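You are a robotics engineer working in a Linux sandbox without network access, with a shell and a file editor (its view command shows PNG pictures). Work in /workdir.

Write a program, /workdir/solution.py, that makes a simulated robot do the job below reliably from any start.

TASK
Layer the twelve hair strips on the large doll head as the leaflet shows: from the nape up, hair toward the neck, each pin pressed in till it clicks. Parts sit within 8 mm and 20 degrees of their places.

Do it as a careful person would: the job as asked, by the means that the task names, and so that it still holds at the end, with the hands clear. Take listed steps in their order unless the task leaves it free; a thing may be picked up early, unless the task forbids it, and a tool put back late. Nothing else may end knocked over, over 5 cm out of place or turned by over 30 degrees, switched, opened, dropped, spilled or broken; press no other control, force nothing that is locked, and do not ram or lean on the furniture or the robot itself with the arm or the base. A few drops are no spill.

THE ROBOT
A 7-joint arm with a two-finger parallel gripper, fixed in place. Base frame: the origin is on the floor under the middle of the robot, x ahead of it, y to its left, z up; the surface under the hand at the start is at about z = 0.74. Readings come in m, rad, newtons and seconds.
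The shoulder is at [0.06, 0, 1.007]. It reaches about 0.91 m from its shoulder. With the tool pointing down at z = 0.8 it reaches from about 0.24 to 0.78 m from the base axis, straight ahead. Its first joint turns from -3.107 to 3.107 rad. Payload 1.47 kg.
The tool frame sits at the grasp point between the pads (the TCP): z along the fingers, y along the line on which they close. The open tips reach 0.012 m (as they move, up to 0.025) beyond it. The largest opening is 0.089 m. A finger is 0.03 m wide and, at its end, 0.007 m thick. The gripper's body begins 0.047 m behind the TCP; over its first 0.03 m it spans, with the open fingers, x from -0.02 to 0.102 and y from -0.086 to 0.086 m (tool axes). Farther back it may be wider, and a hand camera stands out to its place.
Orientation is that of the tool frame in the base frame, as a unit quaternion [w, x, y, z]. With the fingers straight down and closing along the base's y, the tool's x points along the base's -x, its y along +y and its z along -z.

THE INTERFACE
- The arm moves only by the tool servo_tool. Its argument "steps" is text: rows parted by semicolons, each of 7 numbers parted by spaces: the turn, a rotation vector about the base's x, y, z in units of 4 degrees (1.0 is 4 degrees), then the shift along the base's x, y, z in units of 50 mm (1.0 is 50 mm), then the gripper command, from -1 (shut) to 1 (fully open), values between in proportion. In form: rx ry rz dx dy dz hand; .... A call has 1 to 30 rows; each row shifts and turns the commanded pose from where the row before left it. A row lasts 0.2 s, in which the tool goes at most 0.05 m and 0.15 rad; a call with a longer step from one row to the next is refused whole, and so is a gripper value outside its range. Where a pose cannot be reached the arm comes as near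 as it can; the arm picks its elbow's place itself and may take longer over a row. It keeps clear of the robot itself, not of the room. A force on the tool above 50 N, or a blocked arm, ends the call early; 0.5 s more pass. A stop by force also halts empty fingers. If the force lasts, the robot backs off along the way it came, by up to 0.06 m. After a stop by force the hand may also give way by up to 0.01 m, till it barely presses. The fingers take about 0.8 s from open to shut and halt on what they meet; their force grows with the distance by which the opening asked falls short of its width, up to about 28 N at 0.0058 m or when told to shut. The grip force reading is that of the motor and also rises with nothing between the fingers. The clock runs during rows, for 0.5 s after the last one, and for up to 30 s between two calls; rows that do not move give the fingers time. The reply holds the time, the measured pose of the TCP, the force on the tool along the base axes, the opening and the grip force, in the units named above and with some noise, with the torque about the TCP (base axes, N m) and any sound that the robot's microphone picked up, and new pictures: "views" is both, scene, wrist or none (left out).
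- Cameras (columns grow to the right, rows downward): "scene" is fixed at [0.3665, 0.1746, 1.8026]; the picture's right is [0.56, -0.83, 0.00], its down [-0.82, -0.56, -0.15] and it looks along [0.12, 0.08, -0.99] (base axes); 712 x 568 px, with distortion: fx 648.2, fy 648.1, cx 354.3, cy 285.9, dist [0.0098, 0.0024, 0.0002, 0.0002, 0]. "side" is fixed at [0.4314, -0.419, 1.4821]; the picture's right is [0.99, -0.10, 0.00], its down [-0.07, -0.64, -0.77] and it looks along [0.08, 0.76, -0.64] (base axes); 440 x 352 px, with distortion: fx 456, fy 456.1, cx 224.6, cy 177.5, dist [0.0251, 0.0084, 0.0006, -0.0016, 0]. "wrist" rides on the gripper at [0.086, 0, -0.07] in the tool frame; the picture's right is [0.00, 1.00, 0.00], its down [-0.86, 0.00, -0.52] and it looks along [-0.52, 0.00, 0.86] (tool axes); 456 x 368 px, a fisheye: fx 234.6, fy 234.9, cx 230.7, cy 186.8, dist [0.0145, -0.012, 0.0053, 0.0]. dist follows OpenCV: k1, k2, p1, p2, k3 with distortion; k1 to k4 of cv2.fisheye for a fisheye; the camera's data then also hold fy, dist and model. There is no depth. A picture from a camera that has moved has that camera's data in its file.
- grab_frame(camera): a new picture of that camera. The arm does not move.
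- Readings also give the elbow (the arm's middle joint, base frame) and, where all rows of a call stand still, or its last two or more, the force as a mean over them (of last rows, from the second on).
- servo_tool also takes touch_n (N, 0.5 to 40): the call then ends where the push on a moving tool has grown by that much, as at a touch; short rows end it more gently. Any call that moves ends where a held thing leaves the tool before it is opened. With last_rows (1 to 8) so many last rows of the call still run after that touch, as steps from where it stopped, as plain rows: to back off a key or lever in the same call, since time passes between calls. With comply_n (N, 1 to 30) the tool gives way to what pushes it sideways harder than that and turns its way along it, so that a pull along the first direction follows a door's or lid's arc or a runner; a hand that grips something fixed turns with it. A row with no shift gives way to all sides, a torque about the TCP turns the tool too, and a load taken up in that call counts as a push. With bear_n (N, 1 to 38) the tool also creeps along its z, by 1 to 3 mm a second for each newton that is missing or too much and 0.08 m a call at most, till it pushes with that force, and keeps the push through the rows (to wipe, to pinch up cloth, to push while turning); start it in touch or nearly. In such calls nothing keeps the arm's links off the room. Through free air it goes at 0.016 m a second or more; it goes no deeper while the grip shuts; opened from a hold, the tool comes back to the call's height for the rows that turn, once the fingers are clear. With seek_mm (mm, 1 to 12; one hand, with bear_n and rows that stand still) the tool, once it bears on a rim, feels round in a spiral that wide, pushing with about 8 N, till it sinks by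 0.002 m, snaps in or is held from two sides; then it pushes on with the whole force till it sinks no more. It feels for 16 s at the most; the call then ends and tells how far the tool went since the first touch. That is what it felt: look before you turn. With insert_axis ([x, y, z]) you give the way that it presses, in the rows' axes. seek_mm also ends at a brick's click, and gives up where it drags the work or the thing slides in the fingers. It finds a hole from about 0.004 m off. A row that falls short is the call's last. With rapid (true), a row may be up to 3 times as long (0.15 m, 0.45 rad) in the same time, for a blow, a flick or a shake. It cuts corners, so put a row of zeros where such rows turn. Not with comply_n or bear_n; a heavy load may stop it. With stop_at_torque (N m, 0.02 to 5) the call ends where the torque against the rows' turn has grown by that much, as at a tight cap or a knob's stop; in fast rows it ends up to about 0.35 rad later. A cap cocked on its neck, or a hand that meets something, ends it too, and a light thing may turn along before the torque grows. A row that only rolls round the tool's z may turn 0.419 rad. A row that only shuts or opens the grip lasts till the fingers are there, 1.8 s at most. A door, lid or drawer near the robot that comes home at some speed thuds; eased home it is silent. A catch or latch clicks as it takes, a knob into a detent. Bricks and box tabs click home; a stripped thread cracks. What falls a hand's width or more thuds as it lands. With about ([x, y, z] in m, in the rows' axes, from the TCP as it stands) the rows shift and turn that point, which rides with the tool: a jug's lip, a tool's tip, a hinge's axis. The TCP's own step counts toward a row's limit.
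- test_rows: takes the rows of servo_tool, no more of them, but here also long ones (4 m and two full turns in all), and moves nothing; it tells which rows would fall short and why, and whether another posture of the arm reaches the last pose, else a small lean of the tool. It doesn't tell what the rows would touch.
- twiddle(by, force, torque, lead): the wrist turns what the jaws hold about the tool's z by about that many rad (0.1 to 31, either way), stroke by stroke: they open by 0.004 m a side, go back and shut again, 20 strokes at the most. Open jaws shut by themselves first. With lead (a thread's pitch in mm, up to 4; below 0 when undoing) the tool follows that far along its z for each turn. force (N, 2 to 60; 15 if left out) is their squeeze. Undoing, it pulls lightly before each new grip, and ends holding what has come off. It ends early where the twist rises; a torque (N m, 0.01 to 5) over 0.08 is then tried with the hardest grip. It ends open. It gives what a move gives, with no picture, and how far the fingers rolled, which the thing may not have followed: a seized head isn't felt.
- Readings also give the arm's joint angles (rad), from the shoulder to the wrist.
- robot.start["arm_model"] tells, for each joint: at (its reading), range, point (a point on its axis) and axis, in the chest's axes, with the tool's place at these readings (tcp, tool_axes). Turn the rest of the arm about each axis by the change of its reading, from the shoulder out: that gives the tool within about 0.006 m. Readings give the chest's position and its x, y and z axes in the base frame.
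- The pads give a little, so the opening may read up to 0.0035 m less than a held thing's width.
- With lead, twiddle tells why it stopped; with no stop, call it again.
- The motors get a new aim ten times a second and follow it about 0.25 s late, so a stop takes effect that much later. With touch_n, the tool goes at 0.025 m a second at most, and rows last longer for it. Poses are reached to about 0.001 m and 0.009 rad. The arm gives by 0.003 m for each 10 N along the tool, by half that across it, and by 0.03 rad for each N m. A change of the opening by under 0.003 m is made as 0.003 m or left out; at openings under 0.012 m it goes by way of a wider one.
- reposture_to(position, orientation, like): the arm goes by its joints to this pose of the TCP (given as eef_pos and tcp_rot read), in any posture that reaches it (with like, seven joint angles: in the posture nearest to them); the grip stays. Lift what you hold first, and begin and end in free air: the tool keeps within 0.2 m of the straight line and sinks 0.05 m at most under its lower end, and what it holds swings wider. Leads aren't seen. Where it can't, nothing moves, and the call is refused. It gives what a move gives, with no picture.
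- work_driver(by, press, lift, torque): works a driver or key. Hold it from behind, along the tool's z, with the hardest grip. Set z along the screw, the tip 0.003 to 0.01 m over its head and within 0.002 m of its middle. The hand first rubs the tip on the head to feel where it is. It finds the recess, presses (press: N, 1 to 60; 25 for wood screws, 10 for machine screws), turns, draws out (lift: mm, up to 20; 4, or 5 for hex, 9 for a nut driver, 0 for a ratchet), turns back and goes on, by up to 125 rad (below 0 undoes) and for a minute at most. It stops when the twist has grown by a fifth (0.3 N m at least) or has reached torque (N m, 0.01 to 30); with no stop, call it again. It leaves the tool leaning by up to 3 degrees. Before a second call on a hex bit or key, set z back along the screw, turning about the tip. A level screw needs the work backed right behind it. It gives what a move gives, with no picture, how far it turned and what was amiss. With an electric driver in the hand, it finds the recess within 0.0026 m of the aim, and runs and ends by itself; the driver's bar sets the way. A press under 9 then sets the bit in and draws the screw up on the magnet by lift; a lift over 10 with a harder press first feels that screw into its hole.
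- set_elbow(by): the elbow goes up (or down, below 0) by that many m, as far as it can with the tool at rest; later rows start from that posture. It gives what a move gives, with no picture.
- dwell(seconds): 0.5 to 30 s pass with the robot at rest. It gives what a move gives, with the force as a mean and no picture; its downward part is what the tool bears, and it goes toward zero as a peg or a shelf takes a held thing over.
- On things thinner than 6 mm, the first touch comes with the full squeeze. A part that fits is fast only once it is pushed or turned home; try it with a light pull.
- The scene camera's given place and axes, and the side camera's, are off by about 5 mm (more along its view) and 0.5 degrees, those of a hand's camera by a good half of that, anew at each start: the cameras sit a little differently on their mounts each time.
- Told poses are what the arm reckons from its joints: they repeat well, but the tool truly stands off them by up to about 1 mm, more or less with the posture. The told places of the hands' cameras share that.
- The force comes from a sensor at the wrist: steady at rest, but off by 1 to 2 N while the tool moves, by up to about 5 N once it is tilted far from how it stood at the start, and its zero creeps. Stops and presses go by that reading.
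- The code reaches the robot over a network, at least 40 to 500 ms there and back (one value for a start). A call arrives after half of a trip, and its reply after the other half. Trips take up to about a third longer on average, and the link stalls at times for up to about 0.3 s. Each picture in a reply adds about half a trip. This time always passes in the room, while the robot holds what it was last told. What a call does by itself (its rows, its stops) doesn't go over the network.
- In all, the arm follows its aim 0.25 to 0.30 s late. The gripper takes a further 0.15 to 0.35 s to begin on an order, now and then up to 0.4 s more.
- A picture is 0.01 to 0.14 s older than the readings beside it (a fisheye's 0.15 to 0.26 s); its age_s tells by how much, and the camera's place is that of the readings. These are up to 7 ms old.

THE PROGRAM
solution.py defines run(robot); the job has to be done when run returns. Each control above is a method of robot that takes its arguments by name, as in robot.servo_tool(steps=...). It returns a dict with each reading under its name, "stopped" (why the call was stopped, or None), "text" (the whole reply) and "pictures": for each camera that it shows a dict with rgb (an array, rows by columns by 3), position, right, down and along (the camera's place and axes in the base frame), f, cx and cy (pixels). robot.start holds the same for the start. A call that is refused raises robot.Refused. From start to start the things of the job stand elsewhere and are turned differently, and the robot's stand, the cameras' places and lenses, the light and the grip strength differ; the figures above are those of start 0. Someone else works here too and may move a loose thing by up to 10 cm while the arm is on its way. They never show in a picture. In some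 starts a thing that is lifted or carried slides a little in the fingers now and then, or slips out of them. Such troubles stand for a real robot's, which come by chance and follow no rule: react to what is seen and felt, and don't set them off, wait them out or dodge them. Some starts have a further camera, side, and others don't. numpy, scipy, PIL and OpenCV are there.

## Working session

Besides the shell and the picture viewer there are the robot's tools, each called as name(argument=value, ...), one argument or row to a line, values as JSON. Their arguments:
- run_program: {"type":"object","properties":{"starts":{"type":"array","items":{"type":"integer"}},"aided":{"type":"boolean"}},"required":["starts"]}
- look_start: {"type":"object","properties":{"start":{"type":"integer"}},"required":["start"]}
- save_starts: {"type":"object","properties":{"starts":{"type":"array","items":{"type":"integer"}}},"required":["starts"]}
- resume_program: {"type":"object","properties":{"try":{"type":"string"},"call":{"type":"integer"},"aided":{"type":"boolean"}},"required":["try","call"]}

Start 0 reads:
clock: 0.0
eef_pos: [0.2786, 0.3386, 1.0824]
tcp_rot: [-0.001, 0.0, 1.0, -0.001]
wrist_force: [0.0, 0.0, 0.0]
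moment: [0.0, 0.0, 0.0]
grip_width: 0.0888
grip_force: 0.0
joint angles: [0.993, -0.253, 0.003, 1.974, 0.002, 1.422, -2.147]
elbow: [0.0469, -0.019, 1.3041]
chest position: [-0.0001, 0.0001, 1.0072]
chest axes: [[1.0, 0.0, 0.0], [0.0, 1.0, 0.0], [0.0, 0.0, 1.0]]
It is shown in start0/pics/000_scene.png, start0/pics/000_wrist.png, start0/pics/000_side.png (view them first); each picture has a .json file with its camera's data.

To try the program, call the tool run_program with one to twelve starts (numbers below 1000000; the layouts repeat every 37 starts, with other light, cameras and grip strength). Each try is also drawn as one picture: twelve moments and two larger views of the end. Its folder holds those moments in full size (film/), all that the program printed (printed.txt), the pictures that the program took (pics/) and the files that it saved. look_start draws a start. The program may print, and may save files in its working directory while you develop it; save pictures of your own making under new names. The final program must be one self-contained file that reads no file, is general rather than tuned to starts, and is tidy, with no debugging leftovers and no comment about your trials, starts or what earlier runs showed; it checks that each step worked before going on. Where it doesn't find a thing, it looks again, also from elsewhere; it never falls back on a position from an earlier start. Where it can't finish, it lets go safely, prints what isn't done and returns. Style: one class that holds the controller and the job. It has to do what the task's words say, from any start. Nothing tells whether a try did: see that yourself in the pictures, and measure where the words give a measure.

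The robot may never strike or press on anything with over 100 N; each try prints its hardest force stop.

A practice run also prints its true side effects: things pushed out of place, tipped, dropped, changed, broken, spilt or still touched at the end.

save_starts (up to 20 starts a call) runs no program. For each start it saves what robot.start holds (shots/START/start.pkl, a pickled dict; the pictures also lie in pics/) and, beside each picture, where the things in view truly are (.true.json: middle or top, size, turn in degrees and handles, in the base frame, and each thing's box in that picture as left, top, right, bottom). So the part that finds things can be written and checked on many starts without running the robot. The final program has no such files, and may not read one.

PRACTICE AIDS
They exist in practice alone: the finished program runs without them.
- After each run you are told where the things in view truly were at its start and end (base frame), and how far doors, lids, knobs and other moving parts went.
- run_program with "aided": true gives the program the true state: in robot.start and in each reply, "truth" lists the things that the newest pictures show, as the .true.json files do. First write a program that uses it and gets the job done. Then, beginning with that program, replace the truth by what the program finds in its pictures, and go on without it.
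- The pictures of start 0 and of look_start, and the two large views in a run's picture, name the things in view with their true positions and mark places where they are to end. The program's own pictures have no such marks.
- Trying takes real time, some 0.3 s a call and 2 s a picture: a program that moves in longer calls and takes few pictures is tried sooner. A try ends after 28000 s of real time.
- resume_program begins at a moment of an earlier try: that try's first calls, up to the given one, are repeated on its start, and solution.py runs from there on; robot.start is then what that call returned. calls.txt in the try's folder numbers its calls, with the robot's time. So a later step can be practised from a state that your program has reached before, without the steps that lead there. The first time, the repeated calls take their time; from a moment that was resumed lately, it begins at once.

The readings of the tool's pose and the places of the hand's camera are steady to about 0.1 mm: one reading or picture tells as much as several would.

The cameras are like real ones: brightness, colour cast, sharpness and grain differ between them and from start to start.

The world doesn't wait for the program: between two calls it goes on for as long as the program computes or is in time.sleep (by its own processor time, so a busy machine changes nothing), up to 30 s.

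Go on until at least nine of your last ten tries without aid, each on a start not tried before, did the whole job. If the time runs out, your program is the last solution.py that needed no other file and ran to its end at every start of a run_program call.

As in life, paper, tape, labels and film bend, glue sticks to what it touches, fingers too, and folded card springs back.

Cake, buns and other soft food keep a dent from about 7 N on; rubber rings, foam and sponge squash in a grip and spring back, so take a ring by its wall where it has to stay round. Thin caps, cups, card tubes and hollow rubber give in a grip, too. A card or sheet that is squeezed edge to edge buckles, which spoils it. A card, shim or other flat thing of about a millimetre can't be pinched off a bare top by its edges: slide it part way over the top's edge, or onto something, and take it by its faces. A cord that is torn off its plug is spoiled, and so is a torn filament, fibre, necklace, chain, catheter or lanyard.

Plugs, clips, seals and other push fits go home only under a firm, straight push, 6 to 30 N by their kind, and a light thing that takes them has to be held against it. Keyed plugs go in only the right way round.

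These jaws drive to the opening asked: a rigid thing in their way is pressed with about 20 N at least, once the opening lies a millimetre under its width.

```bash
cd /workdir && ls -laR . | head -50 && cat start0/pics/*.json && nproc && free -g
```

```text
.:
total 16
drwxr-xr-x  4 agent agent 4096 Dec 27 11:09 .
drwxr-xr-x 22 root  root  4096 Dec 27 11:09 ..
drwxr-xr-x  2 agent agent 4096 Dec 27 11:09 pics
drwxr-xr-x  3 agent agent 4096 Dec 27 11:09 start0

./pics:
total 8
drwxr-xr-x 2 agent agent 4096 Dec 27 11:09 .
drwxr-xr-x 4 agent agent 4096 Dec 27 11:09 ..

./start0:
total 12
drwxr-xr-x 3 agent agent 4096 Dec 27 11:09 .
drwxr-xr-x 4 agent agent 4096 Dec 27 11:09 ..
drwxr-xr-x 2 agent agent 4096 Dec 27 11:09 pics

./start0/pics:
total 1148
drwxr-xr-x 2 agent agent   4096 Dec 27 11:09 .
drwxr-xr-x 3 agent agent   4096 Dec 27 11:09 ..
-rw-r--r-- 1 agent agent    275 Jan  1  1970 000_scene.json
-rw-r--r-- 1 agent agent 568182 Jan  1  1970 000_scene.png
-rw-r--r-- 1 agent agent    274 Jan  1  1970 000_side.json
-rw-r--r-- 1 agent agent 292001 Jan  1  1970 000_side.png
-rw-r--r-- 1 agent agent    267 Jan  1  1970 000_wrist.json
-rw-r--r-- 1 agent agent 288752 Jan  1  1970 000_wrist.png
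{"position": [0.3665, 0.1746, 1.8026], "right": [0.5624, -0.8269, 0.0], "down": [-0.8177, -0.5562, -0.1484], "along": [0.1227, 0.0834, -0.9889], "f": 648.2, "cx": 354.3, "cy": 285.9, "fy": 648.1, "dist": [0.0098, 0.0024, 0.0002, 0.0002, 0], "model": "radial", "age_s": 0.093}{"position": [0.4314, -0.419, 1.4821], "right": [0.9946, -0.1036, 0.0], "down": [-0.0664, -0.638, -0.7671], "along": [0.0794, 0.763, -0.6415], "f": 456.0, "cx": 224.6, "cy": 177.5, "fy": 456.1, "dist": [0.0251, 0.0084, 0.0006, -0.0016, 0], "model": "radial", "age_s": 0.093}{"position": [0.1927, 0.3384, 1.1523], "right": [0.0002, 1.0, 0.0004], "down": [0.8562, -0.0004, 0.5165], "along": [0.5165, 0.0002, -0.8562], "f": 234.6, "cx": 230.7, "cy": 186.8, "fy": 234.9, "dist": [0.0145, -0.012, 0.0053, 0.0], "model": "fisheye", "age_s": 0.194}2
               total        used        free      shared  buff/cache   available
Mem:               3           0           3           0           0           3
Swap:              0           0           0
```

View /workdir/start0/pics/000_scene.png

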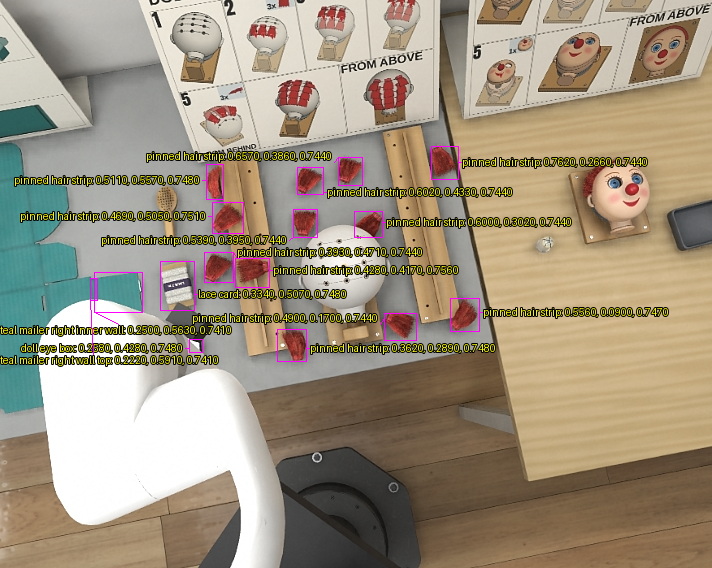

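View /workdir/start0/pics/000_wrist.png

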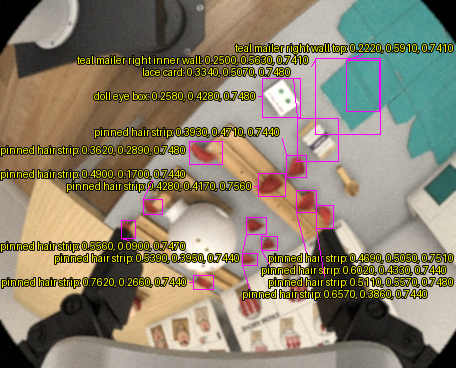

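View /workdir/start0/pics/000_side.png

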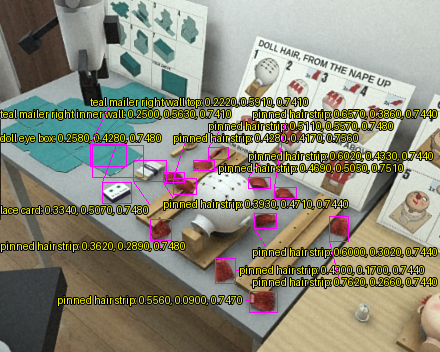

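save_starts(
  starts=[0,1,2,3,4,5,6,7,8,9,10,11,12,13,14,15,16,17,18,19],
)

```text
shots/0: start.pkl, pics/000_scene.true.json, pics/000_wrist.true.json, pics/000_side.true.json
shots/1: start.pkl, pics/000_scene.true.json, pics/000_wrist.true.json, pics/000_side.true.json
shots/2: start.pkl, pics/000_scene.true.json, pics/000_wrist.true.json, pics/000_side.true.json
shots/3: start.pkl, pics/000_scene.true.json, pics/000_wrist.true.json, pics/000_side.true.json
shots/4: start.pkl, pics/000_scene.true.json, pics/000_wrist.true.json, pics/000_side.true.json
shots/5: start.pkl, pics/000_scene.true.json, pics/000_wrist.true.json, pics/000_side.true.json
shots/6: start.pkl, pics/000_scene.true.json, pics/000_wrist.true.json, pics/000_side.true.json
shots/7: start.pkl, pics/000_scene.true.json, pics/000_wrist.true.json, pics/000_side.true.json
shots/8: start.pkl, pics/000_scene.true.json, pics/000_wrist.true.json, pics/000_side.true.json
shots/9: start.pkl, pics/000_scene.true.json, pics/000_wrist.true.json, pics/000_side.true.json
shots/10: start.pkl, pics/000_scene.true.json, pics/000_wrist.true.json, pics/000_side.true.json
shots/11: start.pkl, pics/000_scene.true.json, pics/000_wrist.true.json, pics/000_side.true.json
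shots/12: start.pkl, pics/000_scene.true.json, pics/000_wrist.true.json, pics/000_side.true.json
shots/13: start.pkl, pics/000_scene.true.json, pics/000_wrist.true.json, pics/000_side.true.json
shots/14: start.pkl, pics/000_scene.true.json, pics/000_wrist.true.json, pics/000_side.true.json
shots/15: start.pkl, pics/000_scene.true.json, pics/000_wrist.true.json, pics/000_side.true.json
shots/16: start.pkl, pics/000_scene.true.json, pics/000_wrist.true.json, pics/000_side.true.json
shots/17: start.pkl, pics/000_scene.true.json, pics/000_wrist.true.json, pics/000_side.true.json
shots/18: start.pkl, pics/000_scene.true.json, pics/000_wrist.true.json, pics/000_side.true.json
shots/19: start.pkl, pics/000_scene.true.json, pics/000_wrist.true.json, pics/000_side.true.json
```

look_start(
  start=1,
)

```text
clock: 0.0
eef_pos: [0.0624, 0.3584, 1.0778]
tcp_rot: [0.0, 0.0, 1.0, 0.0]
wrist_force: [0.0, 0.0, 0.0]
moment: [0.0, 0.0, 0.0]
grip_width: 0.0888
grip_force: 0.1
joint angles: [1.559, -0.407, 0.005, 2.121, 0.002, 1.428, -1.58]
elbow: [0.0591, -0.0678, 1.297]
chest position: [0.0, -0.0, 1.0069]
chest axes: [[1.0, 0.0, 0.0], [0.0, 1.0, 0.0], [0.0, 0.0, 1.0]]
pictures: runs/002_start1/pics/000_scene.png, runs/002_start1/pics/000_wrist.png, runs/002_start1/pics/000_side.png
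```

```bash
cd /workdir && ls -R shots/0 runs && cat shots/0/pics/000_scene.true.json && python3 -c "
import pickle
s=pickle.load(open('shots/0/start.pkl','rb'))
for k,v in s.items():
    if k=='pictures':
        for c,p in v.items(): print(c,{a:(b if a!='rgb' else b.shape) for a,b in p.items()})
    else: print(k,v)
"; python3 -V; pip list 2>/dev/null
```

```text
runs:
002_start1

runs/002_start1:
pics

runs/002_start1/pics:
000_scene.json
000_scene.png
000_side.json
000_side.png
000_wrist.json
000_wrist.png

shots/0:
pics
start.pkl

shots/0/pics:
000_scene.json
000_scene.png
000_scene.true.json
000_side.json
000_side.png
000_side.true.json
000_wrist.json
000_wrist.png
000_wrist.true.json
{"time_s": 0.0, "things": [{"name": "pinned hair strip", "centre": [0.469, 0.505, 0.751], "size": [0.028, 0.046, 0.021], "yaw": 77.0, "tilt": 2, "foot_top_z": [0.74, 0.762], "box": [212, 202, 243, 233]}, {"name": "pinned hair strip", "centre": [0.393, 0.471, 0.744], "size": [0.028, 0.046, 0.021], "yaw": 99.0, "tilt": 18, "foot_top_z": [0.727, 0.762], "box": [204, 252, 233, 282]}, {"name": "pinned hair strip", "centre": [0.362, 0.289, 0.748], "size": [0.028, 0.046, 0.021], "yaw": 135.0, "tilt": 34, "foot_top_z": [0.729, 0.766], "box": [277, 329, 306, 361]}, {"name": "pinned hair strip", "centre": [0.428, 0.417, 0.756], "size": [0.028, 0.046, 0.021], "yaw": -135.0, "tilt": 2, "foot_top_z": [0.745, 0.768], "box": [235, 258, 269, 287]}, {"name": "pinned hair strip", "centre": [0.6, 0.302, 0.744], "size": [0.028, 0.046, 0.021], "yaw": -97.0, "tilt": 18, "foot_top_z": [0.727, 0.762], "box": [354, 211, 382, 237]}, {"name": "pinned hair strip", "centre": [0.49, 0.17, 0.744], "size": [0.028, 0.046, 0.021], "yaw": 9.0, "tilt": 18, "foot_top_z": [0.727, 0.762], "box": [384, 313, 416, 340]}, {"name":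 "pinned hair strip", "centre": [0.556, 0.09, 0.747], "size": [0.028, 0.046, 0.021], "yaw": 78.0, "tilt": 23, "foot_top_z": [0.728, 0.765], "box": [450, 298, 479, 331]}, {"name": "pinned hair strip", "centre": [0.602, 0.433, 0.744], "size": [0.028, 0.046, 0.021], "yaw": 98.0, "tilt": 18, "foot_top_z": [0.727, 0.762], "box": [297, 167, 323, 194]}, {"name": "pinned hair strip", "centre": [0.511, 0.557, 0.748], "size": [0.028, 0.046, 0.021], "yaw": 130.0, "tilt": 47, "foot_top_z": [0.73, 0.766], "box": [206, 164, 223, 199]}, {"name": "pinned hair strip", "centre": [0.762, 0.266, 0.744], "size": [0.028, 0.046, 0.021], "yaw": -31.0, "tilt": 18, "foot_top_z": [0.727, 0.762], "box": [431, 146, 458, 179]}, {"name": "pinned hair strip", "centre": [0.539, 0.395, 0.744], "size": [0.028, 0.046, 0.021], "yaw": 121.0, "tilt": 18, "foot_top_z": [0.727, 0.762], "box": [293, 209, 317, 237]}, {"name": "pinned hair strip", "centre": [0.657, 0.386, 0.744], "size": [0.028, 0.046, 0.021], "yaw": 106.0, "tilt": 18, "foot_top_z": [0.727, 0.762], "box": [338, 157, 362, 185]}, {"name": "doll eye box", "centre": [0.258, 0.428, 0.748], "size": [0.052, 0.04, 0.016], "yaw": 39.0, "tilt": 0, "foot_top_z": [0.74, 0.756], "box": [189, 339, 202, 352]}, {"name": "lace card", "centre": [0.334, 0.507, 0.748], "size": [0.076, 0.044, 0.016], "yaw": 48.0, "tilt": 0, "foot_top_z": [0.74, 0.756], "box": [160, 261, 194, 310]}, {"name": "teal mailer right inner wall", "centre": [0.25, 0.563, 0.741], "handles": [[0.27, 0.543, 0.741]], "moves": "turns", "axis": [-0.71, -0.71, 0.0], "pivot": [0.224, 0.589, 0.741], "now": 0.0, "shut_open": [90.0, 0.0], "box": [94, 272, 142, 312]}, {"name": "teal mailer right wall top", "centre": [0.222, 0.591, 0.741], "moves": "turns", "axis": [-0.71, -0.71, 0.0], "pivot": [0.219, 0.594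, 0.741], "now": 0.0, "shut_open": [90.0, 0.0], "box": [90, 278, 97, 300]}]}stopped None
text clock: 0.0
eef_pos: [0.2786, 0.3386, 1.0824]
tcp_rot: [-0.001, 0.0, 1.0, -0.001]
wrist_force: [0.0, 0.0, 0.0]
moment: [0.0, 0.0, 0.0]
grip_width: 0.0888
grip_force: 0.0
joint angles: [0.993, -0.253, 0.003, 1.974, 0.002, 1.422, -2.147]
elbow: [0.0469, -0.019, 1.3041]
chest position: [-0.0001, 0.0001, 1.0072]
chest axes: [[1.0, 0.0, 0.0], [0.0, 1.0, 0.0], [0.0, 0.0, 1.0]]
clock 0.0
eef_pos [0.2786, 0.3386, 1.0824]
tcp_rot [-0.001, 0.0, 1.0, -0.001]
wrist_force [0.0, 0.0, 0.0]
moment [0.0, 0.0, 0.0]
grip_width 0.0888
grip_force 0.0
joint angles [0.993, -0.253, 0.003, 1.974, 0.002, 1.422, -2.147]
elbow [0.0469, -0.019, 1.3041]
chest position [-0.0001, 0.0001, 1.0072]
chest axes [[1.0, 0.0, 0.0], [0.0, 1.0, 0.0], [0.0, 0.0, 1.0]]
scene {'position': array([0.3665, 0.1746, 1.8026]), 'right': array([ 0.5624, -0.8269,  0.    ]), 'down': array([-0.8177, -0.5562, -0.1484]), 'along': array([ 0.1227,  0.0834, -0.9889]), 'f': 648.2, 'cx': 354.3, 'cy': 285.9, 'fy': 648.1, 'dist': array([0.0098, 0.0024, 0.0002, 0.0002, 0.    ]), 'model': 'radial', 'age_s': 0.093, 'rgb': (568, 712, 3)}
wrist {'position': array([0.1927, 0.3384, 1.1523]), 'right': array([2.e-04, 1.e+00, 4.e-04]), 'down': array([ 8.562e-01, -4.000e-04,  5.165e-01]), 'along': array([ 5.165e-01,  2.000e-04, -8.562e-01]), 'f': 234.6, 'cx': 230.7, 'cy': 186.8, 'fy': 234.9, 'dist': array([ 0.0145, -0.012 ,  0.0053,  0.    ]), 'model': 'fisheye', 'age_s': 0.194, 'rgb': (368, 456, 3)}
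side {'position': array([ 0.4314, -0.419 ,  1.4821]), 'right': array([ 0.9946, -0.1036,  0.    ]), 'down': array([-0.0664, -0.638 , -0.7671]), 'along': array([ 0.0794,  0.763 , -0.6415]), 'f': 456.0, 'cx': 224.6, 'cy': 177.5, 'fy': 456.1, 'dist': array([ 0.0251,  0.0084,  0.0006, -0.0016,  0.    ]), 'model': 'radial', 'age_s': 0.093, 'rgb': (352, 440, 3)}
arm_model {'at': [0.99309, -0.25377, 0.00384, 1.97449, 0.0014, 1.42262, -2.14588], 'range': [[-3.05433, 3.05433], [-2.02458, 2.05949], [-3.05433, 3.05433], [-0.05236, 3.15905], [-3.05433, 3.05433], [-1.65806, 3.10669], [-3.05433, 3.05433]], 'point': [[0.06, 0.0, 0.0], [0.06, 0.0, 0.0], [0.0198, -0.0616, 0.2836], [0.0474, -0.0189, 0.2968], [0.2376, 0.2752, 0.3223], [0.2376, 0.2752, 0.3223], [0.2788, 0.3389, 0.2252]], 'axis': [[0.0, 0.0, 1.0], [-0.8377, 0.5462, 0.0], [-0.1371, -0.2103, 0.968], [-0.8397, 0.5431, -0.001], [0.5371, 0.8302, -0.1493], [-0.8396, 0.5432, 0.0003], [-0.0012, -0.0012, -1.0]], 'slides': [False, False, False, False, False, False, False], 'tcp': [0.2786, 0.3387, 0.0754], 'tool_axes': [[-1.0, -0.0009, 0.0012], [-0.0009, 1.0, -0.0012], [-0.0012, -0.0012, -1.0]]}
Python 3.13.15
```

View /workdir/runs/002_start1/pics/000_scene.png

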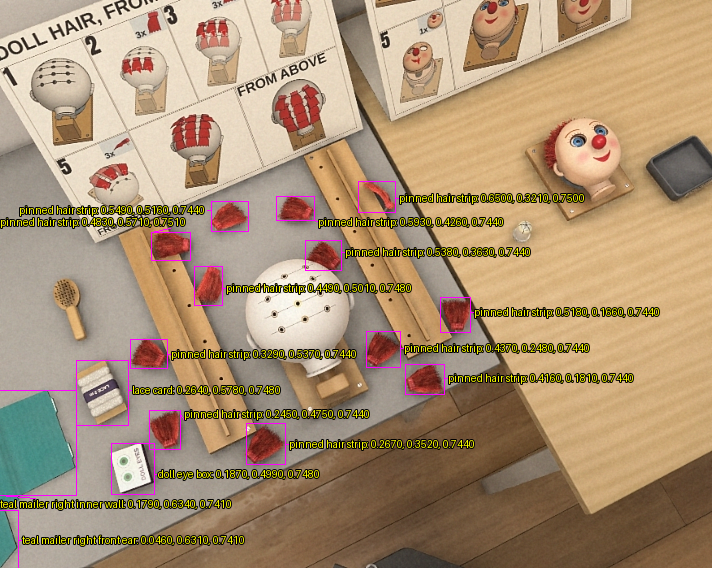

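```bash
cd /workdir && mkdir -p v && cat > crop.py <<'E'
import sys,cv2
f=sys.argv[1]; x0,y0,x1,y1=map(int,sys.argv[2:6]); s=float(sys.argv[6]); o=sys.argv[7] if len(sys.argv)>7 else 'v/c.png'
im=cv2.imread(f)[y0:y1,x0:x1]
cv2.imwrite(o,cv2.resize(im,None,fx=s,fy=s,interpolation=cv2.INTER_CUBIC))
E
python3 crop.py shots/1/pics/000_scene.png 0 0 480 500 2.5 v/a.png
python3 - <<'E'
import cv2,numpy as np,json
ims=[cv2.resize(cv2.imread(f'shots/{i}/pics/000_scene.png'),(474,378)) for i in range(2,14)]
cv2.imwrite('v/b.png',np.vstack([np.hstack(ims[i*4:i*4+4]) for i in range(3)]))
for i in range(20):
    for c in ('scene','side','wrist'):
        j=json.load(open(f'shots/{i}/pics/000_{c}.json')); print(i,c,j['position'],j['along'],j['f'],cv2.imread(f'shots/{i}/pics/000_{c}.png').shape)
E
```

```text
0 scene [0.3665, 0.1746, 1.8026] [0.1227, 0.0834, -0.9889] 648.2 (568, 712, 3)
0 side [0.4314, -0.419, 1.4821] [0.0794, 0.763, -0.6415] 456.0 (352, 440, 3)
0 wrist [0.1927, 0.3384, 1.1523] [0.5165, 0.0002, -0.8562] 234.6 (368, 456, 3)
1 scene [0.1945, 0.2065, 1.7505] [0.3039, 0.1056, -0.9468] 762.5 (568, 712, 3)
1 side [-0.1941, 0.6359, 1.4631] [0.6994, -0.3109, -0.6435] 428.4 (352, 440, 3)
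1 wrist [-0.0242, 0.3584, 1.1477] [0.5171, -0.0009, -0.856] 234.6 (368, 456, 3)
2 scene [0.463, -0.0248, 2.0556] [-0.1743, 0.3711, -0.9121] 762.8 (568, 712, 3)
2 side [-0.3791, 0.1772, 1.4991] [0.695, 0.2528, -0.6731] 432.1 (352, 440, 3)
2 wrist [-0.1051, 0.4782, 1.2232] [0.5169, -0.0009, -0.8561] 234.6 (368, 456, 3)
3 scene [0.4597, 0.0908, 1.74] [0.0954, 0.3078, -0.9467] 757.9 (568, 712, 3)
3 side [-0.3699, 0.8203, 1.585] [0.7129, -0.3867, -0.585] 468.6 (352, 440, 3)
3 wrist [0.2732, 0.3942, 1.1689] [0.5158, 0.0012, -0.8567] 234.6 (368, 456, 3)
4 scene [0.4148, 0.1845, 1.7828] [-0.0315, 0.1626, -0.9862] 762.8 (568, 712, 3)
4 side [-0.2852, 0.5267, 1.9069] [0.5262, -0.1742, -0.8323] 468.6 (352, 440, 3)
4 wrist [0.2693, 0.0236, 1.1958] [0.5166, -0.0006, -0.8563] 234.6 (368, 456, 3)
5 scene [0.1688, -0.438, 1.7521] [0.3375, 0.2767, -0.8997] 762.8 (568, 712, 3)
5 side [-0.2993, 0.5069, 1.6741] [0.5809, -0.5289, -0.6187] 468.6 (352, 440, 3)
5 wrist [0.3054, 0.0201, 1.1628] [0.5177, -0.0003, -0.8556] 234.6 (368, 456, 3)
6 scene [0.487, -0.0965, 1.7247] [0.0375, 0.3845, -0.9224] 618.3 (568, 712, 3)
6 side [-0.4185, 0.7079, 1.5269] [0.754, -0.3916, -0.5274] 468.6 (352, 440, 3)
6 wrist [0.2941, 0.3264, 1.2372] [0.5174, -0.0002, -0.8558] 234.6 (368, 456, 3)
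7 scene [0.2315, 0.1622, 1.7843] [0.2097, 0.0102, -0.9777] 607.4 (568, 712, 3)
7 side [0.6404, -0.4475, 1.4469] [-0.2258, 0.7549, -0.6158] 427.6 (352, 440, 3)
7 wrist [0.3389, -0.1214, 1.203] [0.518, 0.0018, -0.8554] 234.6 (368, 456, 3)
8 scene [0.2232, -0.0455, 1.757] [0.0136, -0.3505, -0.9365] 762.8 (568, 712, 3)
8 side [-0.7588, -0.723, 1.5937] [0.7716, 0.295, -0.5636] 468.6 (352, 440, 3)
8 wrist [0.0286, -0.3934, 1.1788] [0.5162, 0.0011, -0.8565] 234.6 (368, 456, 3)
9 scene [0.1953, 0.176, 1.7434] [0.3396, -0.0294, -0.9401] 687.7 (568, 712, 3)
9 side [-0.3396, 0.5006, 1.7593] [0.6595, -0.2666, -0.7028] 468.6 (352, 440, 3)
9 wrist [0.357, -0.071, 1.1981] [0.5163, 0.0008, -0.8564] 234.6 (368, 456, 3)
10 scene [0.2442, 0.2169, 1.7941] [0.2731, -0.0467, -0.9608] 753.5 (568, 712, 3)
10 side [0.7327, -0.2597, 1.616] [-0.3282, 0.5391, -0.7756] 406.1 (352, 440, 3)
10 wrist [0.0964, 0.3381, 1.1833] [0.5179, -0.0004, -0.8554] 234.6 (368, 456, 3)
11 scene [0.6529, 0.1491, 1.7827] [-0.2094, 0.2228, -0.9521] 582.3 (568, 712, 3)
11 side [1.2185, -0.3051, 1.6565] [-0.6211, 0.5272, -0.5799] 468.6 (352, 440, 3)
11 wrist [0.2696, 0.3663, 1.2438] [0.5172, 0.0008, -0.8558] 234.6 (368, 456, 3)
12 scene [0.5696, -0.1625, 1.7677] [-0.0342, 0.3246, -0.9452] 679.8 (568, 712, 3)
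12 side [-0.4219, 0.4776, 1.6834] [0.7326, -0.2774, -0.6216] 468.6 (352, 440, 3)
12 wrist [0.2936, 0.0306, 1.191] [0.5176, 0.0, -0.8556] 234.6 (368, 456, 3)
13 scene [0.3566, 0.2229, 1.7848] [0.1942, -0.1762, -0.965] 749.0 (568, 712, 3)
13 side [0.1583, -0.3392, 1.5785] [0.4301, 0.4858, -0.7609] 468.6 (352, 440, 3)
13 wrist [0.2423, 0.35, 1.1961] [0.5173, 0.0005, -0.8558] 234.6 (368, 456, 3)
14 scene [0.2354, 0.0375, 1.7449] [0.2414, 0.1943, -0.9508] 688.4 (568, 712, 3)
14 side [-0.2509, 0.5129, 1.8696] [0.5864, -0.2429, -0.7728] 468.6 (352, 440, 3)
14 wrist [0.3618, -0.1135, 1.1615] [0.5165, 0.0, -0.8563] 234.6 (368, 456, 3)
15 scene [0.3137, -0.0363, 1.7587] [0.0689, 0.2646, -0.9619] 565.0 (568, 712, 3)
15 side [-0.1376, 0.383, 1.5599] [0.6102, -0.1983, -0.7671] 422.0 (352, 440, 3)
15 wrist [0.2584, 0.3094, 1.2044] [0.5169, 0.0019, -0.8561] 234.6 (368, 456, 3)
16 scene [0.5082, 0.2263, 1.8241] [-0.0695, 0.1149, -0.9909] 747.2 (568, 712, 3)
16 side [0.6236, -0.447, 1.9209] [-0.1311, 0.5801, -0.8039] 468.6 (352, 440, 3)
16 wrist [0.3023, 0.0472, 1.2337] [0.5144, -0.0011, -0.8576] 234.6 (368, 456, 3)
17 scene [0.5209, -0.0435, 1.7849] [0.0271, 0.1853, -0.9823] 583.1 (568, 712, 3)
17 side [-0.4302, 0.4394, 1.6618] [0.7633, -0.206, -0.6124] 468.6 (352, 440, 3)
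17 wrist [0.2947, 0.2628, 1.1482] [0.5172, 0.0006, -0.8559] 234.6 (368, 456, 3)
18 scene [0.2959, 0.1201, 1.7822] [0.2481, 0.0884, -0.9647] 560.0 (568, 712, 3)
18 side [0.4214, 0.7458, 1.6212] [0.1381, -0.5671, -0.812] 411.4 (352, 440, 3)
18 wrist [0.2989, -0.072, 1.1411] [0.5175, 0.0054, -0.8557] 234.6 (368, 456, 3)
19 scene [0.442, 0.6383, 1.7761] [-0.0636, -0.197, -0.9783] 653.3 (568, 712, 3)
19 side [0.763, -0.1262, 1.4684] [-0.4455, 0.6304, -0.6357] 443.1 (352, 440, 3)
19 wrist [0.2511, 0.414, 1.2102] [0.5163, 0.0006, -0.8565] 234.6 (368, 456, 3)
```

View /workdir/v/a.png

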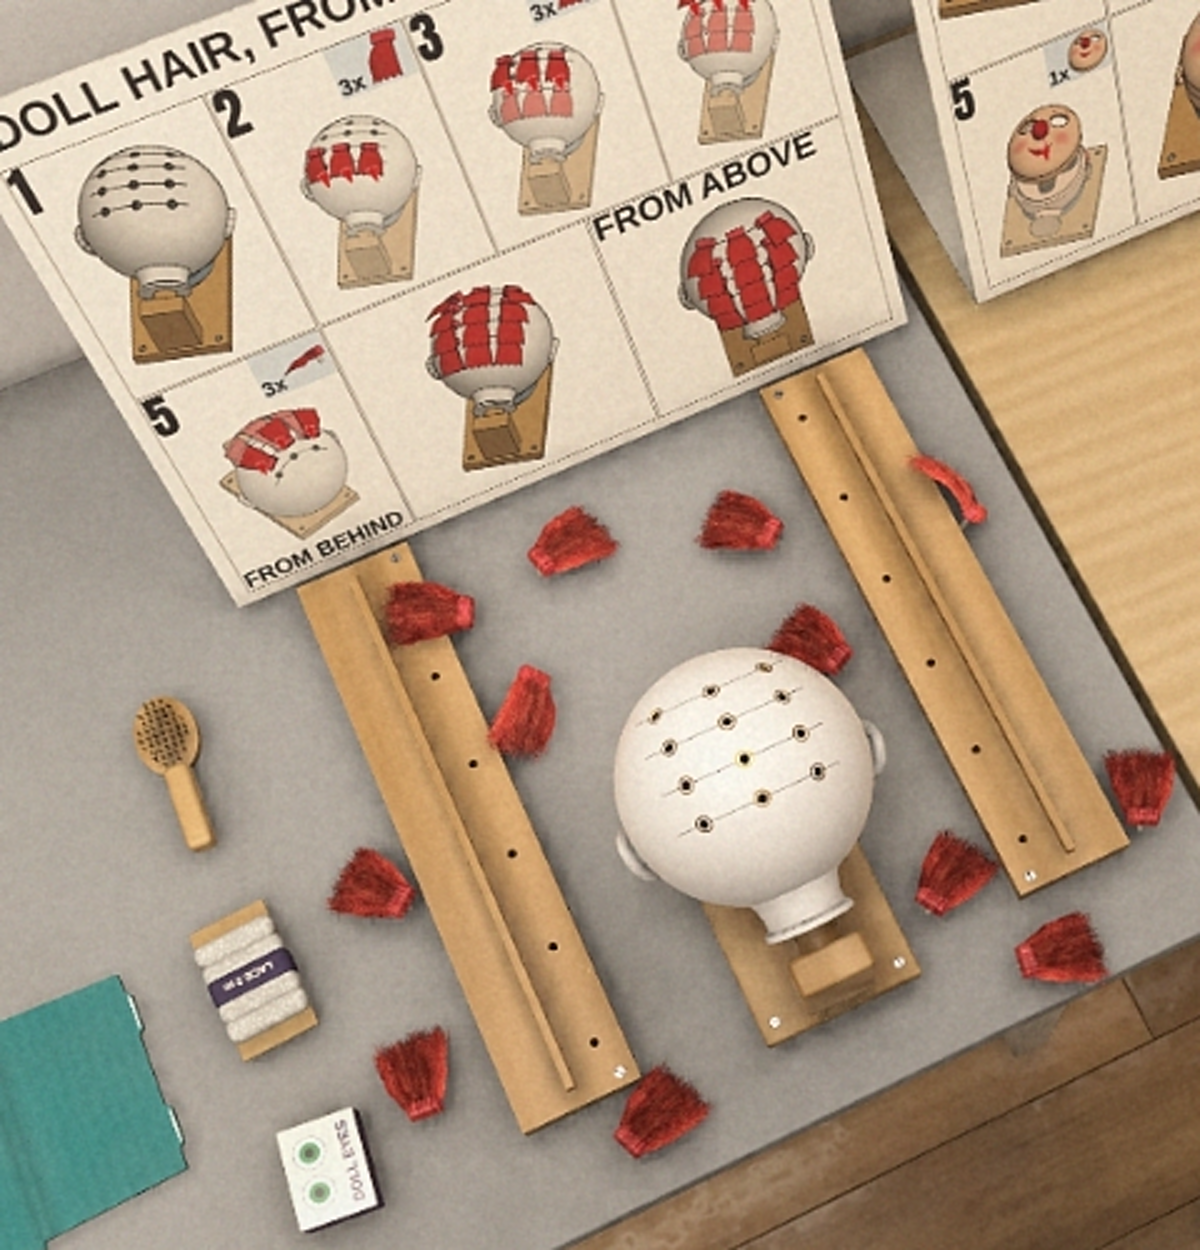

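View /workdir/v/b.png

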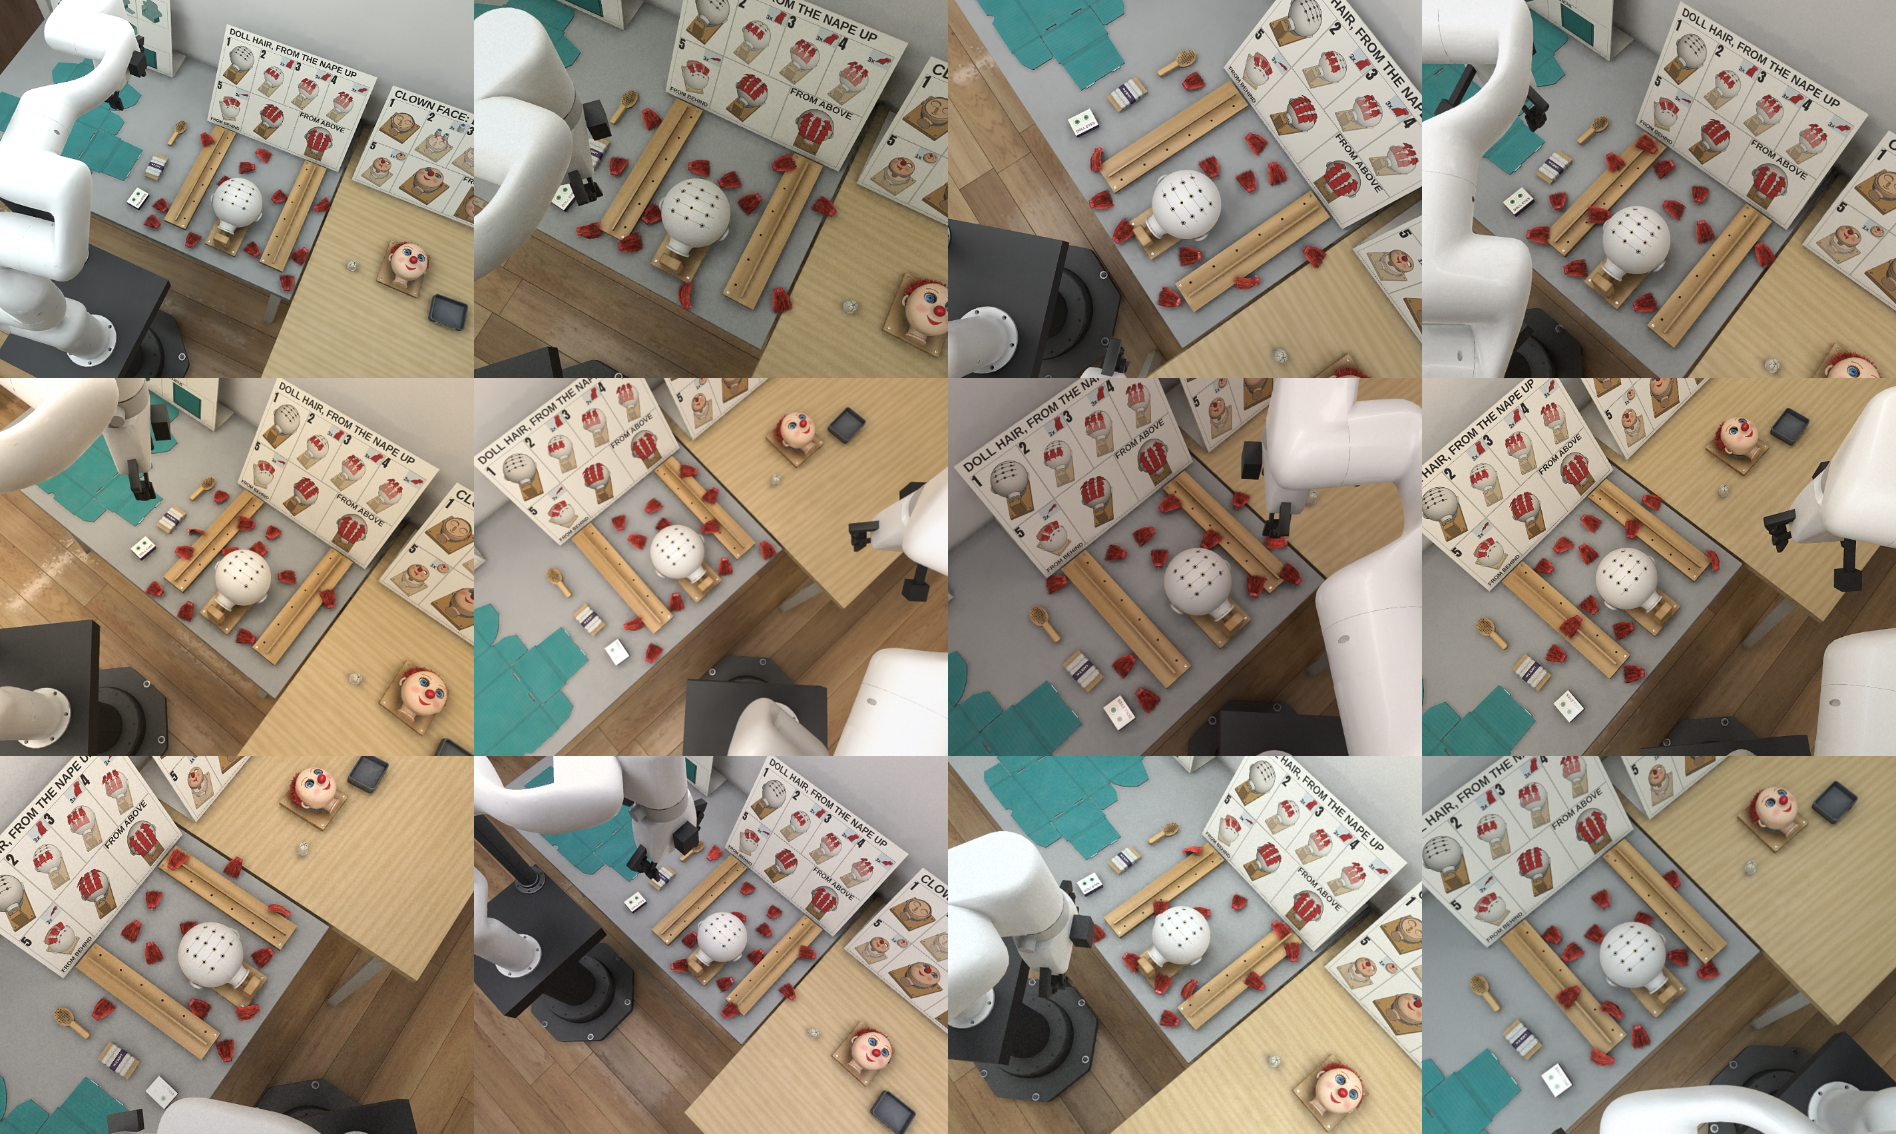

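save_starts(
  starts=[20,21,22,23,24,25,26,27,28,29,30,31,32,33,34,35,36,37,38,39],
)

```text
shots/20: start.pkl, pics/000_scene.true.json, pics/000_wrist.true.json, pics/000_side.true.json
shots/21: start.pkl, pics/000_scene.true.json, pics/000_wrist.true.json, pics/000_side.true.json
shots/22: start.pkl, pics/000_scene.true.json, pics/000_wrist.true.json, pics/000_side.true.json
shots/23: start.pkl, pics/000_scene.true.json, pics/000_wrist.true.json, pics/000_side.true.json
shots/24: start.pkl, pics/000_scene.true.json, pics/000_wrist.true.json, pics/000_side.true.json
shots/25: start.pkl, pics/000_scene.true.json, pics/000_wrist.true.json, pics/000_side.true.json
shots/26: start.pkl, pics/000_scene.true.json, pics/000_wrist.true.json, pics/000_side.true.json
shots/27: start.pkl, pics/000_scene.true.json, pics/000_wrist.true.json, pics/000_side.true.json
shots/28: start.pkl, pics/000_scene.true.json, pics/000_wrist.true.json, pics/000_side.true.json
shots/29: start.pkl, pics/000_scene.true.json, pics/000_wrist.true.json, pics/000_side.true.json
shots/30: start.pkl, pics/000_scene.true.json, pics/000_wrist.true.json, pics/000_side.true.json
shots/31: start.pkl, pics/000_scene.true.json, pics/000_wrist.true.json, pics/000_side.true.json
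shots/32: start.pkl, pics/000_scene.true.json, pics/000_wrist.true.json, pics/000_side.true.json
shots/33: start.pkl, pics/000_scene.true.json, pics/000_wrist.true.json, pics/000_side.true.json
shots/34: start.pkl, pics/000_scene.true.json, pics/000_wrist.true.json, pics/000_side.true.json
shots/35: start.pkl, pics/000_scene.true.json, pics/000_wrist.true.json, pics/000_side.true.json
shots/36: start.pkl, pics/000_scene.true.json, pics/000_wrist.true.json, pics/000_side.true.json
shots/37: start.pkl, pics/000_scene.true.json, pics/000_wrist.true.json, pics/000_side.true.json
shots/38: start.pkl, pics/000_scene.true.json, pics/000_wrist.true.json, pics/000_side.true.json
shots/39: start.pkl, pics/000_scene.true.json, pics/000_wrist.true.json, pics/000_side.true.json
```

```bash
cd /workdir && python3 - <<'E'
import json,glob,collections,numpy as np
names=collections.Counter()
allt=[]
for i in range(40):
    S={}
    for f in glob.glob(f'shots/{i}/pics/*.true.json'):
        for t in json.load(open(f))['things']:
            names[t['name']]+=1
            if t['name']=='pinned hair strip': S[tuple(t['centre'])]=t
    rs=[np.hypot(c[0]-0.06,c[1]) for c in S]
    print(i,len(S),len(glob.glob(f'shots/{i}/pics/*.png')),'r %.2f %.2f'%(min(rs),max(rs)),' '.join(f"{t.get('tilt')}/{int(round(t['centre'][2]*1000))}" for t in sorted(S.values(),key=lambda t:t.get('tilt',-1))))
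    allt+=[t.get('tilt') for t in S.values()]
print(names)
print(sorted(collections.Counter(allt).items()))
E
```

```text
0 12 3 r 0.42 0.75 2/751 2/756 18/744 18/744 18/744 18/744 18/744 18/744 18/744 23/747 34/748 47/748
1 12 3 r 0.40 0.71 2/751 18/744 18/744 18/744 18/744 18/744 18/744 18/744 18/744 18/744 47/748 60/750
2 12 3 r 0.34 0.70 2/751 18/744 18/744 18/744 18/744 18/744 18/744 18/744 18/744 18/744 18/744 41/747
3 12 3 r 0.44 0.78 2/751 18/744 18/744 18/744 18/744 18/744 18/744 18/744 18/744 24/747 47/748 51/749
4 12 3 r 0.34 0.67 1/750 18/744 18/744 18/744 18/744 18/744 18/744 18/744 18/744 18/744 48/748 53/749
5 12 3 r 0.25 0.65 2/756 2/751 2/751 18/744 18/744 18/744 18/744 18/744 18/744 18/744 18/744 36/755
6 12 3 r 0.38 0.72 2/751 2/751 18/744 18/744 18/744 18/744 18/744 18/744 18/744 18/744 45/755 65/750
7 12 3 r 0.35 0.70 2/751 2/751 2/751 18/744 18/744 18/744 18/744 18/744 18/744 18/744 18/744 47/748
8 12 3 r 0.29 0.61 2/751 2/751 2/751 2/751 18/744 18/744 18/744 18/744 18/744 18/744 18/744 171/751
9 12 3 r 0.33 0.69 2/756 2/751 18/744 18/744 18/744 18/744 18/744 18/744 18/744 18/744 18/744 47/748
10 12 3 r 0.34 0.74 2/756 18/744 18/744 18/744 18/744 18/744 18/744 18/744 18/744 18/744 47/748 47/748
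11 12 3 r 0.45 0.80 1/750 2/751 2/751 18/744 18/744 18/744 18/744 18/744 18/744 18/744 18/744 171/751
12 12 3 r 0.33 0.77 1/750 1/750 2/751 2/751 2/751 2/751 18/744 18/744 18/744 18/744 45/755 47/748
13 12 3 r 0.38 0.69 2/756 18/744 18/744 18/744 18/744 18/744 18/744 18/744 18/744 18/744 47/748 47/748
14 12 3 r 0.34 0.72 2/756 2/751 2/751 2/756 6/740 18/744 18/744 18/744 18/744 18/744 18/744 18/744
15 12 3 r 0.37 0.70 2/751 2/751 6/740 18/744 18/744 18/744 18/744 18/744 18/744 26/748 29/747 47/748
16 12 3 r 0.44 0.76 2/751 2/751 18/744 18/744 18/744 18/744 18/744 18/744 18/744 18/744 47/748 47/748
17 12 3 r 0.35 0.72 2/751 18/744 18/744 18/744 18/744 18/744 18/744 18/744 18/744 18/744 18/744 47/748
18 12 3 r 0.41 0.82 1/750 6/740 18/744 18/744 18/744 18/744 18/744 18/744 47/748 47/748 47/748 47/748
19 12 3 r 0.48 0.82 2/756 2/756 18/744 18/744 18/744 18/744 18/744 18/744 18/744 18/744 18/744 171/751
20 12 3 r 0.34 0.62 2/751 18/744 18/744 18/744 18/744 18/744 18/744 18/744 18/744 18/744 18/744 47/748
21 12 3 r 0.42 0.85 2/751 2/751 18/744 18/744 18/744 18/744 18/744 18/744 18/744 18/744 18/744 47/748
22 12 3 r 0.32 0.64 2/751 2/756 6/752 18/744 18/744 18/744 18/744 18/744 18/744 18/744 18/744 30/748
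23 12 3 r 0.44 0.74 2/751 6/754 18/744 18/744 18/744 18/744 18/744 18/744 18/744 18/744 18/744 47/748
24 12 3 r 0.45 0.77 6/740 18/744 18/744 18/744 18/744 18/744 18/744 18/744 18/744 18/744 58/750 171/751
25 12 3 r 0.39 0.73 2/751 2/751 6/754 18/744 18/744 18/744 18/744 18/744 18/744 18/744 18/744 21/743
26 12 3 r 0.38 0.69 1/750 2/756 18/744 18/744 18/744 18/744 18/744 18/744 18/744 18/744 18/744 18/744
27 12 3 r 0.40 0.71 2/751 18/744 18/744 18/744 18/744 18/744 18/744 18/744 47/748 47/748 47/748 74/751
28 12 3 r 0.34 0.70 2/756 18/744 18/744 18/744 18/744 18/744 18/744 18/744 18/744 18/744 47/748 171/751
29 12 3 r 0.34 0.73 2/756 2/751 18/744 18/744 18/744 18/744 18/744 18/744 18/744 18/744 18/744 74/751
30 12 3 r 0.40 0.70 2/751 2/751 6/740 18/744 18/744 18/744 18/744 18/744 18/744 18/744 29/748 32/747
31 12 3 r 0.42 0.75 1/750 2/751 18/744 18/744 18/744 18/744 18/744 18/744 18/744 45/754 47/748 47/748
32 12 3 r 0.45 0.76 2/751 6/752 18/744 18/744 18/744 18/744 18/744 18/744 18/744 45/755 47/748 74/751
33 12 3 r 0.39 0.73 2/751 2/751 18/744 18/744 18/744 18/744 18/744 18/744 18/744 18/744 18/744 47/748
34 12 3 r 0.27 0.59 2/751 2/751 18/744 18/744 18/744 18/744 18/744 18/744 18/744 33/748 47/748 54/749
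35 12 3 r 0.36 0.70 2/751 2/751 4/751 18/744 18/744 18/744 18/744 18/744 18/744 25/747 42/750 53/749
36 12 3 r 0.34 0.68 2/756 2/751 18/744 18/744 18/744 18/744 18/744 18/744 18/744 18/744 18/744 47/748
37 12 3 r 0.42 0.75 2/751 2/756 18/744 18/744 18/744 18/744 18/744 18/744 18/744 23/747 34/748 47/748
38 12 3 r 0.40 0.71 2/751 18/744 18/744 18/744 18/744 18/744 18/744 18/744 18/744 18/744 47/748 60/750
39 12 3 r 0.34 0.70 2/751 18/744 18/744 18/744 18/744 18/744 18/744 18/744 18/744 18/744 18/744 41/747
Counter({'pinned hair strip': 1440, 'doll eye box': 51, 'lace card': 39, 'teal mailer right inner wall': 36, 'teal mailer right front ear': 21, 'teal mailer right wall top': 18, 'cracked eye': 18, 'doll hairbrush': 9, 'face plate': 9, 'blue eye': 6, 'teal mailer right outer wall': 6, 'teal mailer front wall': 3})
[(1, 7), (2, 67), (4, 1), (6, 9), (18, 325), (21, 1), (23, 2), (24, 1), (25, 1), (26, 1), (29, 2), (30, 1), (32, 1), (33, 1), (34, 2), (36, 1), (41, 2), (42, 1), (45, 4), (47, 33), (48, 1), (51, 1), (53, 2), (54, 1), (58, 1), (60, 2), (65, 1), (74, 3), (171, 5)]
```

```bash
cd /workdir && cat > base.py <<'E'
import numpy as np, cv2, pickle, json, time
from scipy.spatial.transform import Rotation as Rot
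np.set_printoptions(precision=4, suppress=True, linewidth=160)
def q2R(q): return Rot.from_quat([q[1],q[2],q[3],q[0]]).as_matrix()
def unit(v):
    v=np.asarray(v,float); return v/np.linalg.norm(v)
def toolR(yaw, tilt=0.0, roll=0.0):
    """yaw (deg): direction of tool x in the base plane; tilt about tool y; roll about tool x"""
    a=np.radians(yaw); x=np.array([np.cos(a),np.sin(a),0]); z=np.array([0,0,-1.]); y=np.cross(z,x)
    return np.c_[x,y,z]@Rot.from_euler('y',tilt,degrees=True).as_matrix()@Rot.from_euler('x',roll,degrees=True).as_matrix()
class Arm:
    def __init__(s,robot):
        s.r=robot; s.grip=1.0; s.log=[]; s.take(robot.start); s.grip=float(np.clip(s.last['grip_width']/0.0888*2-1,-1,1))
    def take(s,rep):
        s.last=rep; s.p=np.array(rep['eef_pos']); s.R=q2R(rep['tcp_rot']); return rep
    def rows(s,rows,**kw):
        txt='; '.join(' '.join('%.5f'%v for v in list(np.degrees(w)/4)+list(np.asarray(d)/0.05)+[g]) for w,d,g in rows)
        return s.take(s.r.servo_tool(steps=txt,**kw))
    def move(s,p=None,R=None,v=0.04,w=0.13,hold=0,**kw):
        p=s.p if p is None else np.asarray(p,float); R=s.R if R is None else R
        while True:
            d=p-s.p; rv=Rot.from_matrix(R@s.R.T).as_rotvec()
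            n=max(1,int(np.ceil(max(np.linalg.norm(d)/v,np.linalg.norm(rv)/w))))
            m=min(n,30-hold)
            rows=[(rv/n,d/n,s.grip)]*m
            if m==n: return s.rows(rows+[(np.zeros(3),np.zeros(3),s.grip)]*hold,**kw)
            rep=s.rows(rows)
            if rep['stopped']: return rep
    def hand(s,width,n=1,**kw):
        s.grip=float(np.clip(width/0.0888*2-1,-1,1))
        return s.rows([(np.zeros(3),np.zeros(3),s.grip)]*n,**kw)
    def snap(s,cam='wrist',tag=''):
        rep=s.r.grab_frame(camera=cam); pic=rep['pictures'][cam]
        s.log.append(dict(tag=tag,cam=cam,pic=pic,p=s.p.copy(),R=s.R.copy(),truth=rep.get('truth'),width=s.last['grip_width'])); return pic
    def save(s,name='log.pkl'):
        pickle.dump(s.log,open(name,'wb'))
E
cat > body.py <<'E'
def run(robot):
    a=Arm(robot)
    print(robot.start.get('truth'))
    import os; print(os.getcwd(), os.listdir('.'))
    c=np.array([0.245,0.475,0.744])
    r=a.move([0.245,0.475,0.95],toolR(180)); print(r['text'])
    r=a.move(c+[0,0,0.04],toolR(180),hold=2,views='wrist'); print(r['text']); print(r.keys())
    a.snap()
    rep=robot.grab_frame(camera='wrist'); print(rep.keys(), rep['text'])
    for yaw in (180,225,270,315,135,90):
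        for tilt in (0,25):
            R=toolR(yaw,tilt)
            r=a.move(c+[0,0,0.035]-R[:,0]*0.02,R,hold=1); print(yaw,tilt,r['stopped'],a.p,r['joint angles'],R[:,0])
            a.snap(tag=f'{yaw} {tilt}')
        a.move(c+[0,0,0.08],toolR(yaw))
    a.move(c+[0,0,0.25],toolR(180))
    for z in (1.0,0.95):
        a.move([0.41,0.37,z],toolR(220),hold=1); a.snap()
    a.snap('scene'); a.snap('side')
    a.save()
E
cat base.py body.py > solution.py; python3 -c "
from base import *
print(toolR(180,25))"
```

```text
[[-0.9063  0.     -0.4226]
 [ 0.      1.      0.    ]
 [ 0.4226  0.     -0.9063]]
```

```bash
cd /workdir && sed -i 's/for tilt in (0,25)/for tilt in (-15,25)/' body.py && cat base.py body.py > solution.py
```

```text
(no output)
```

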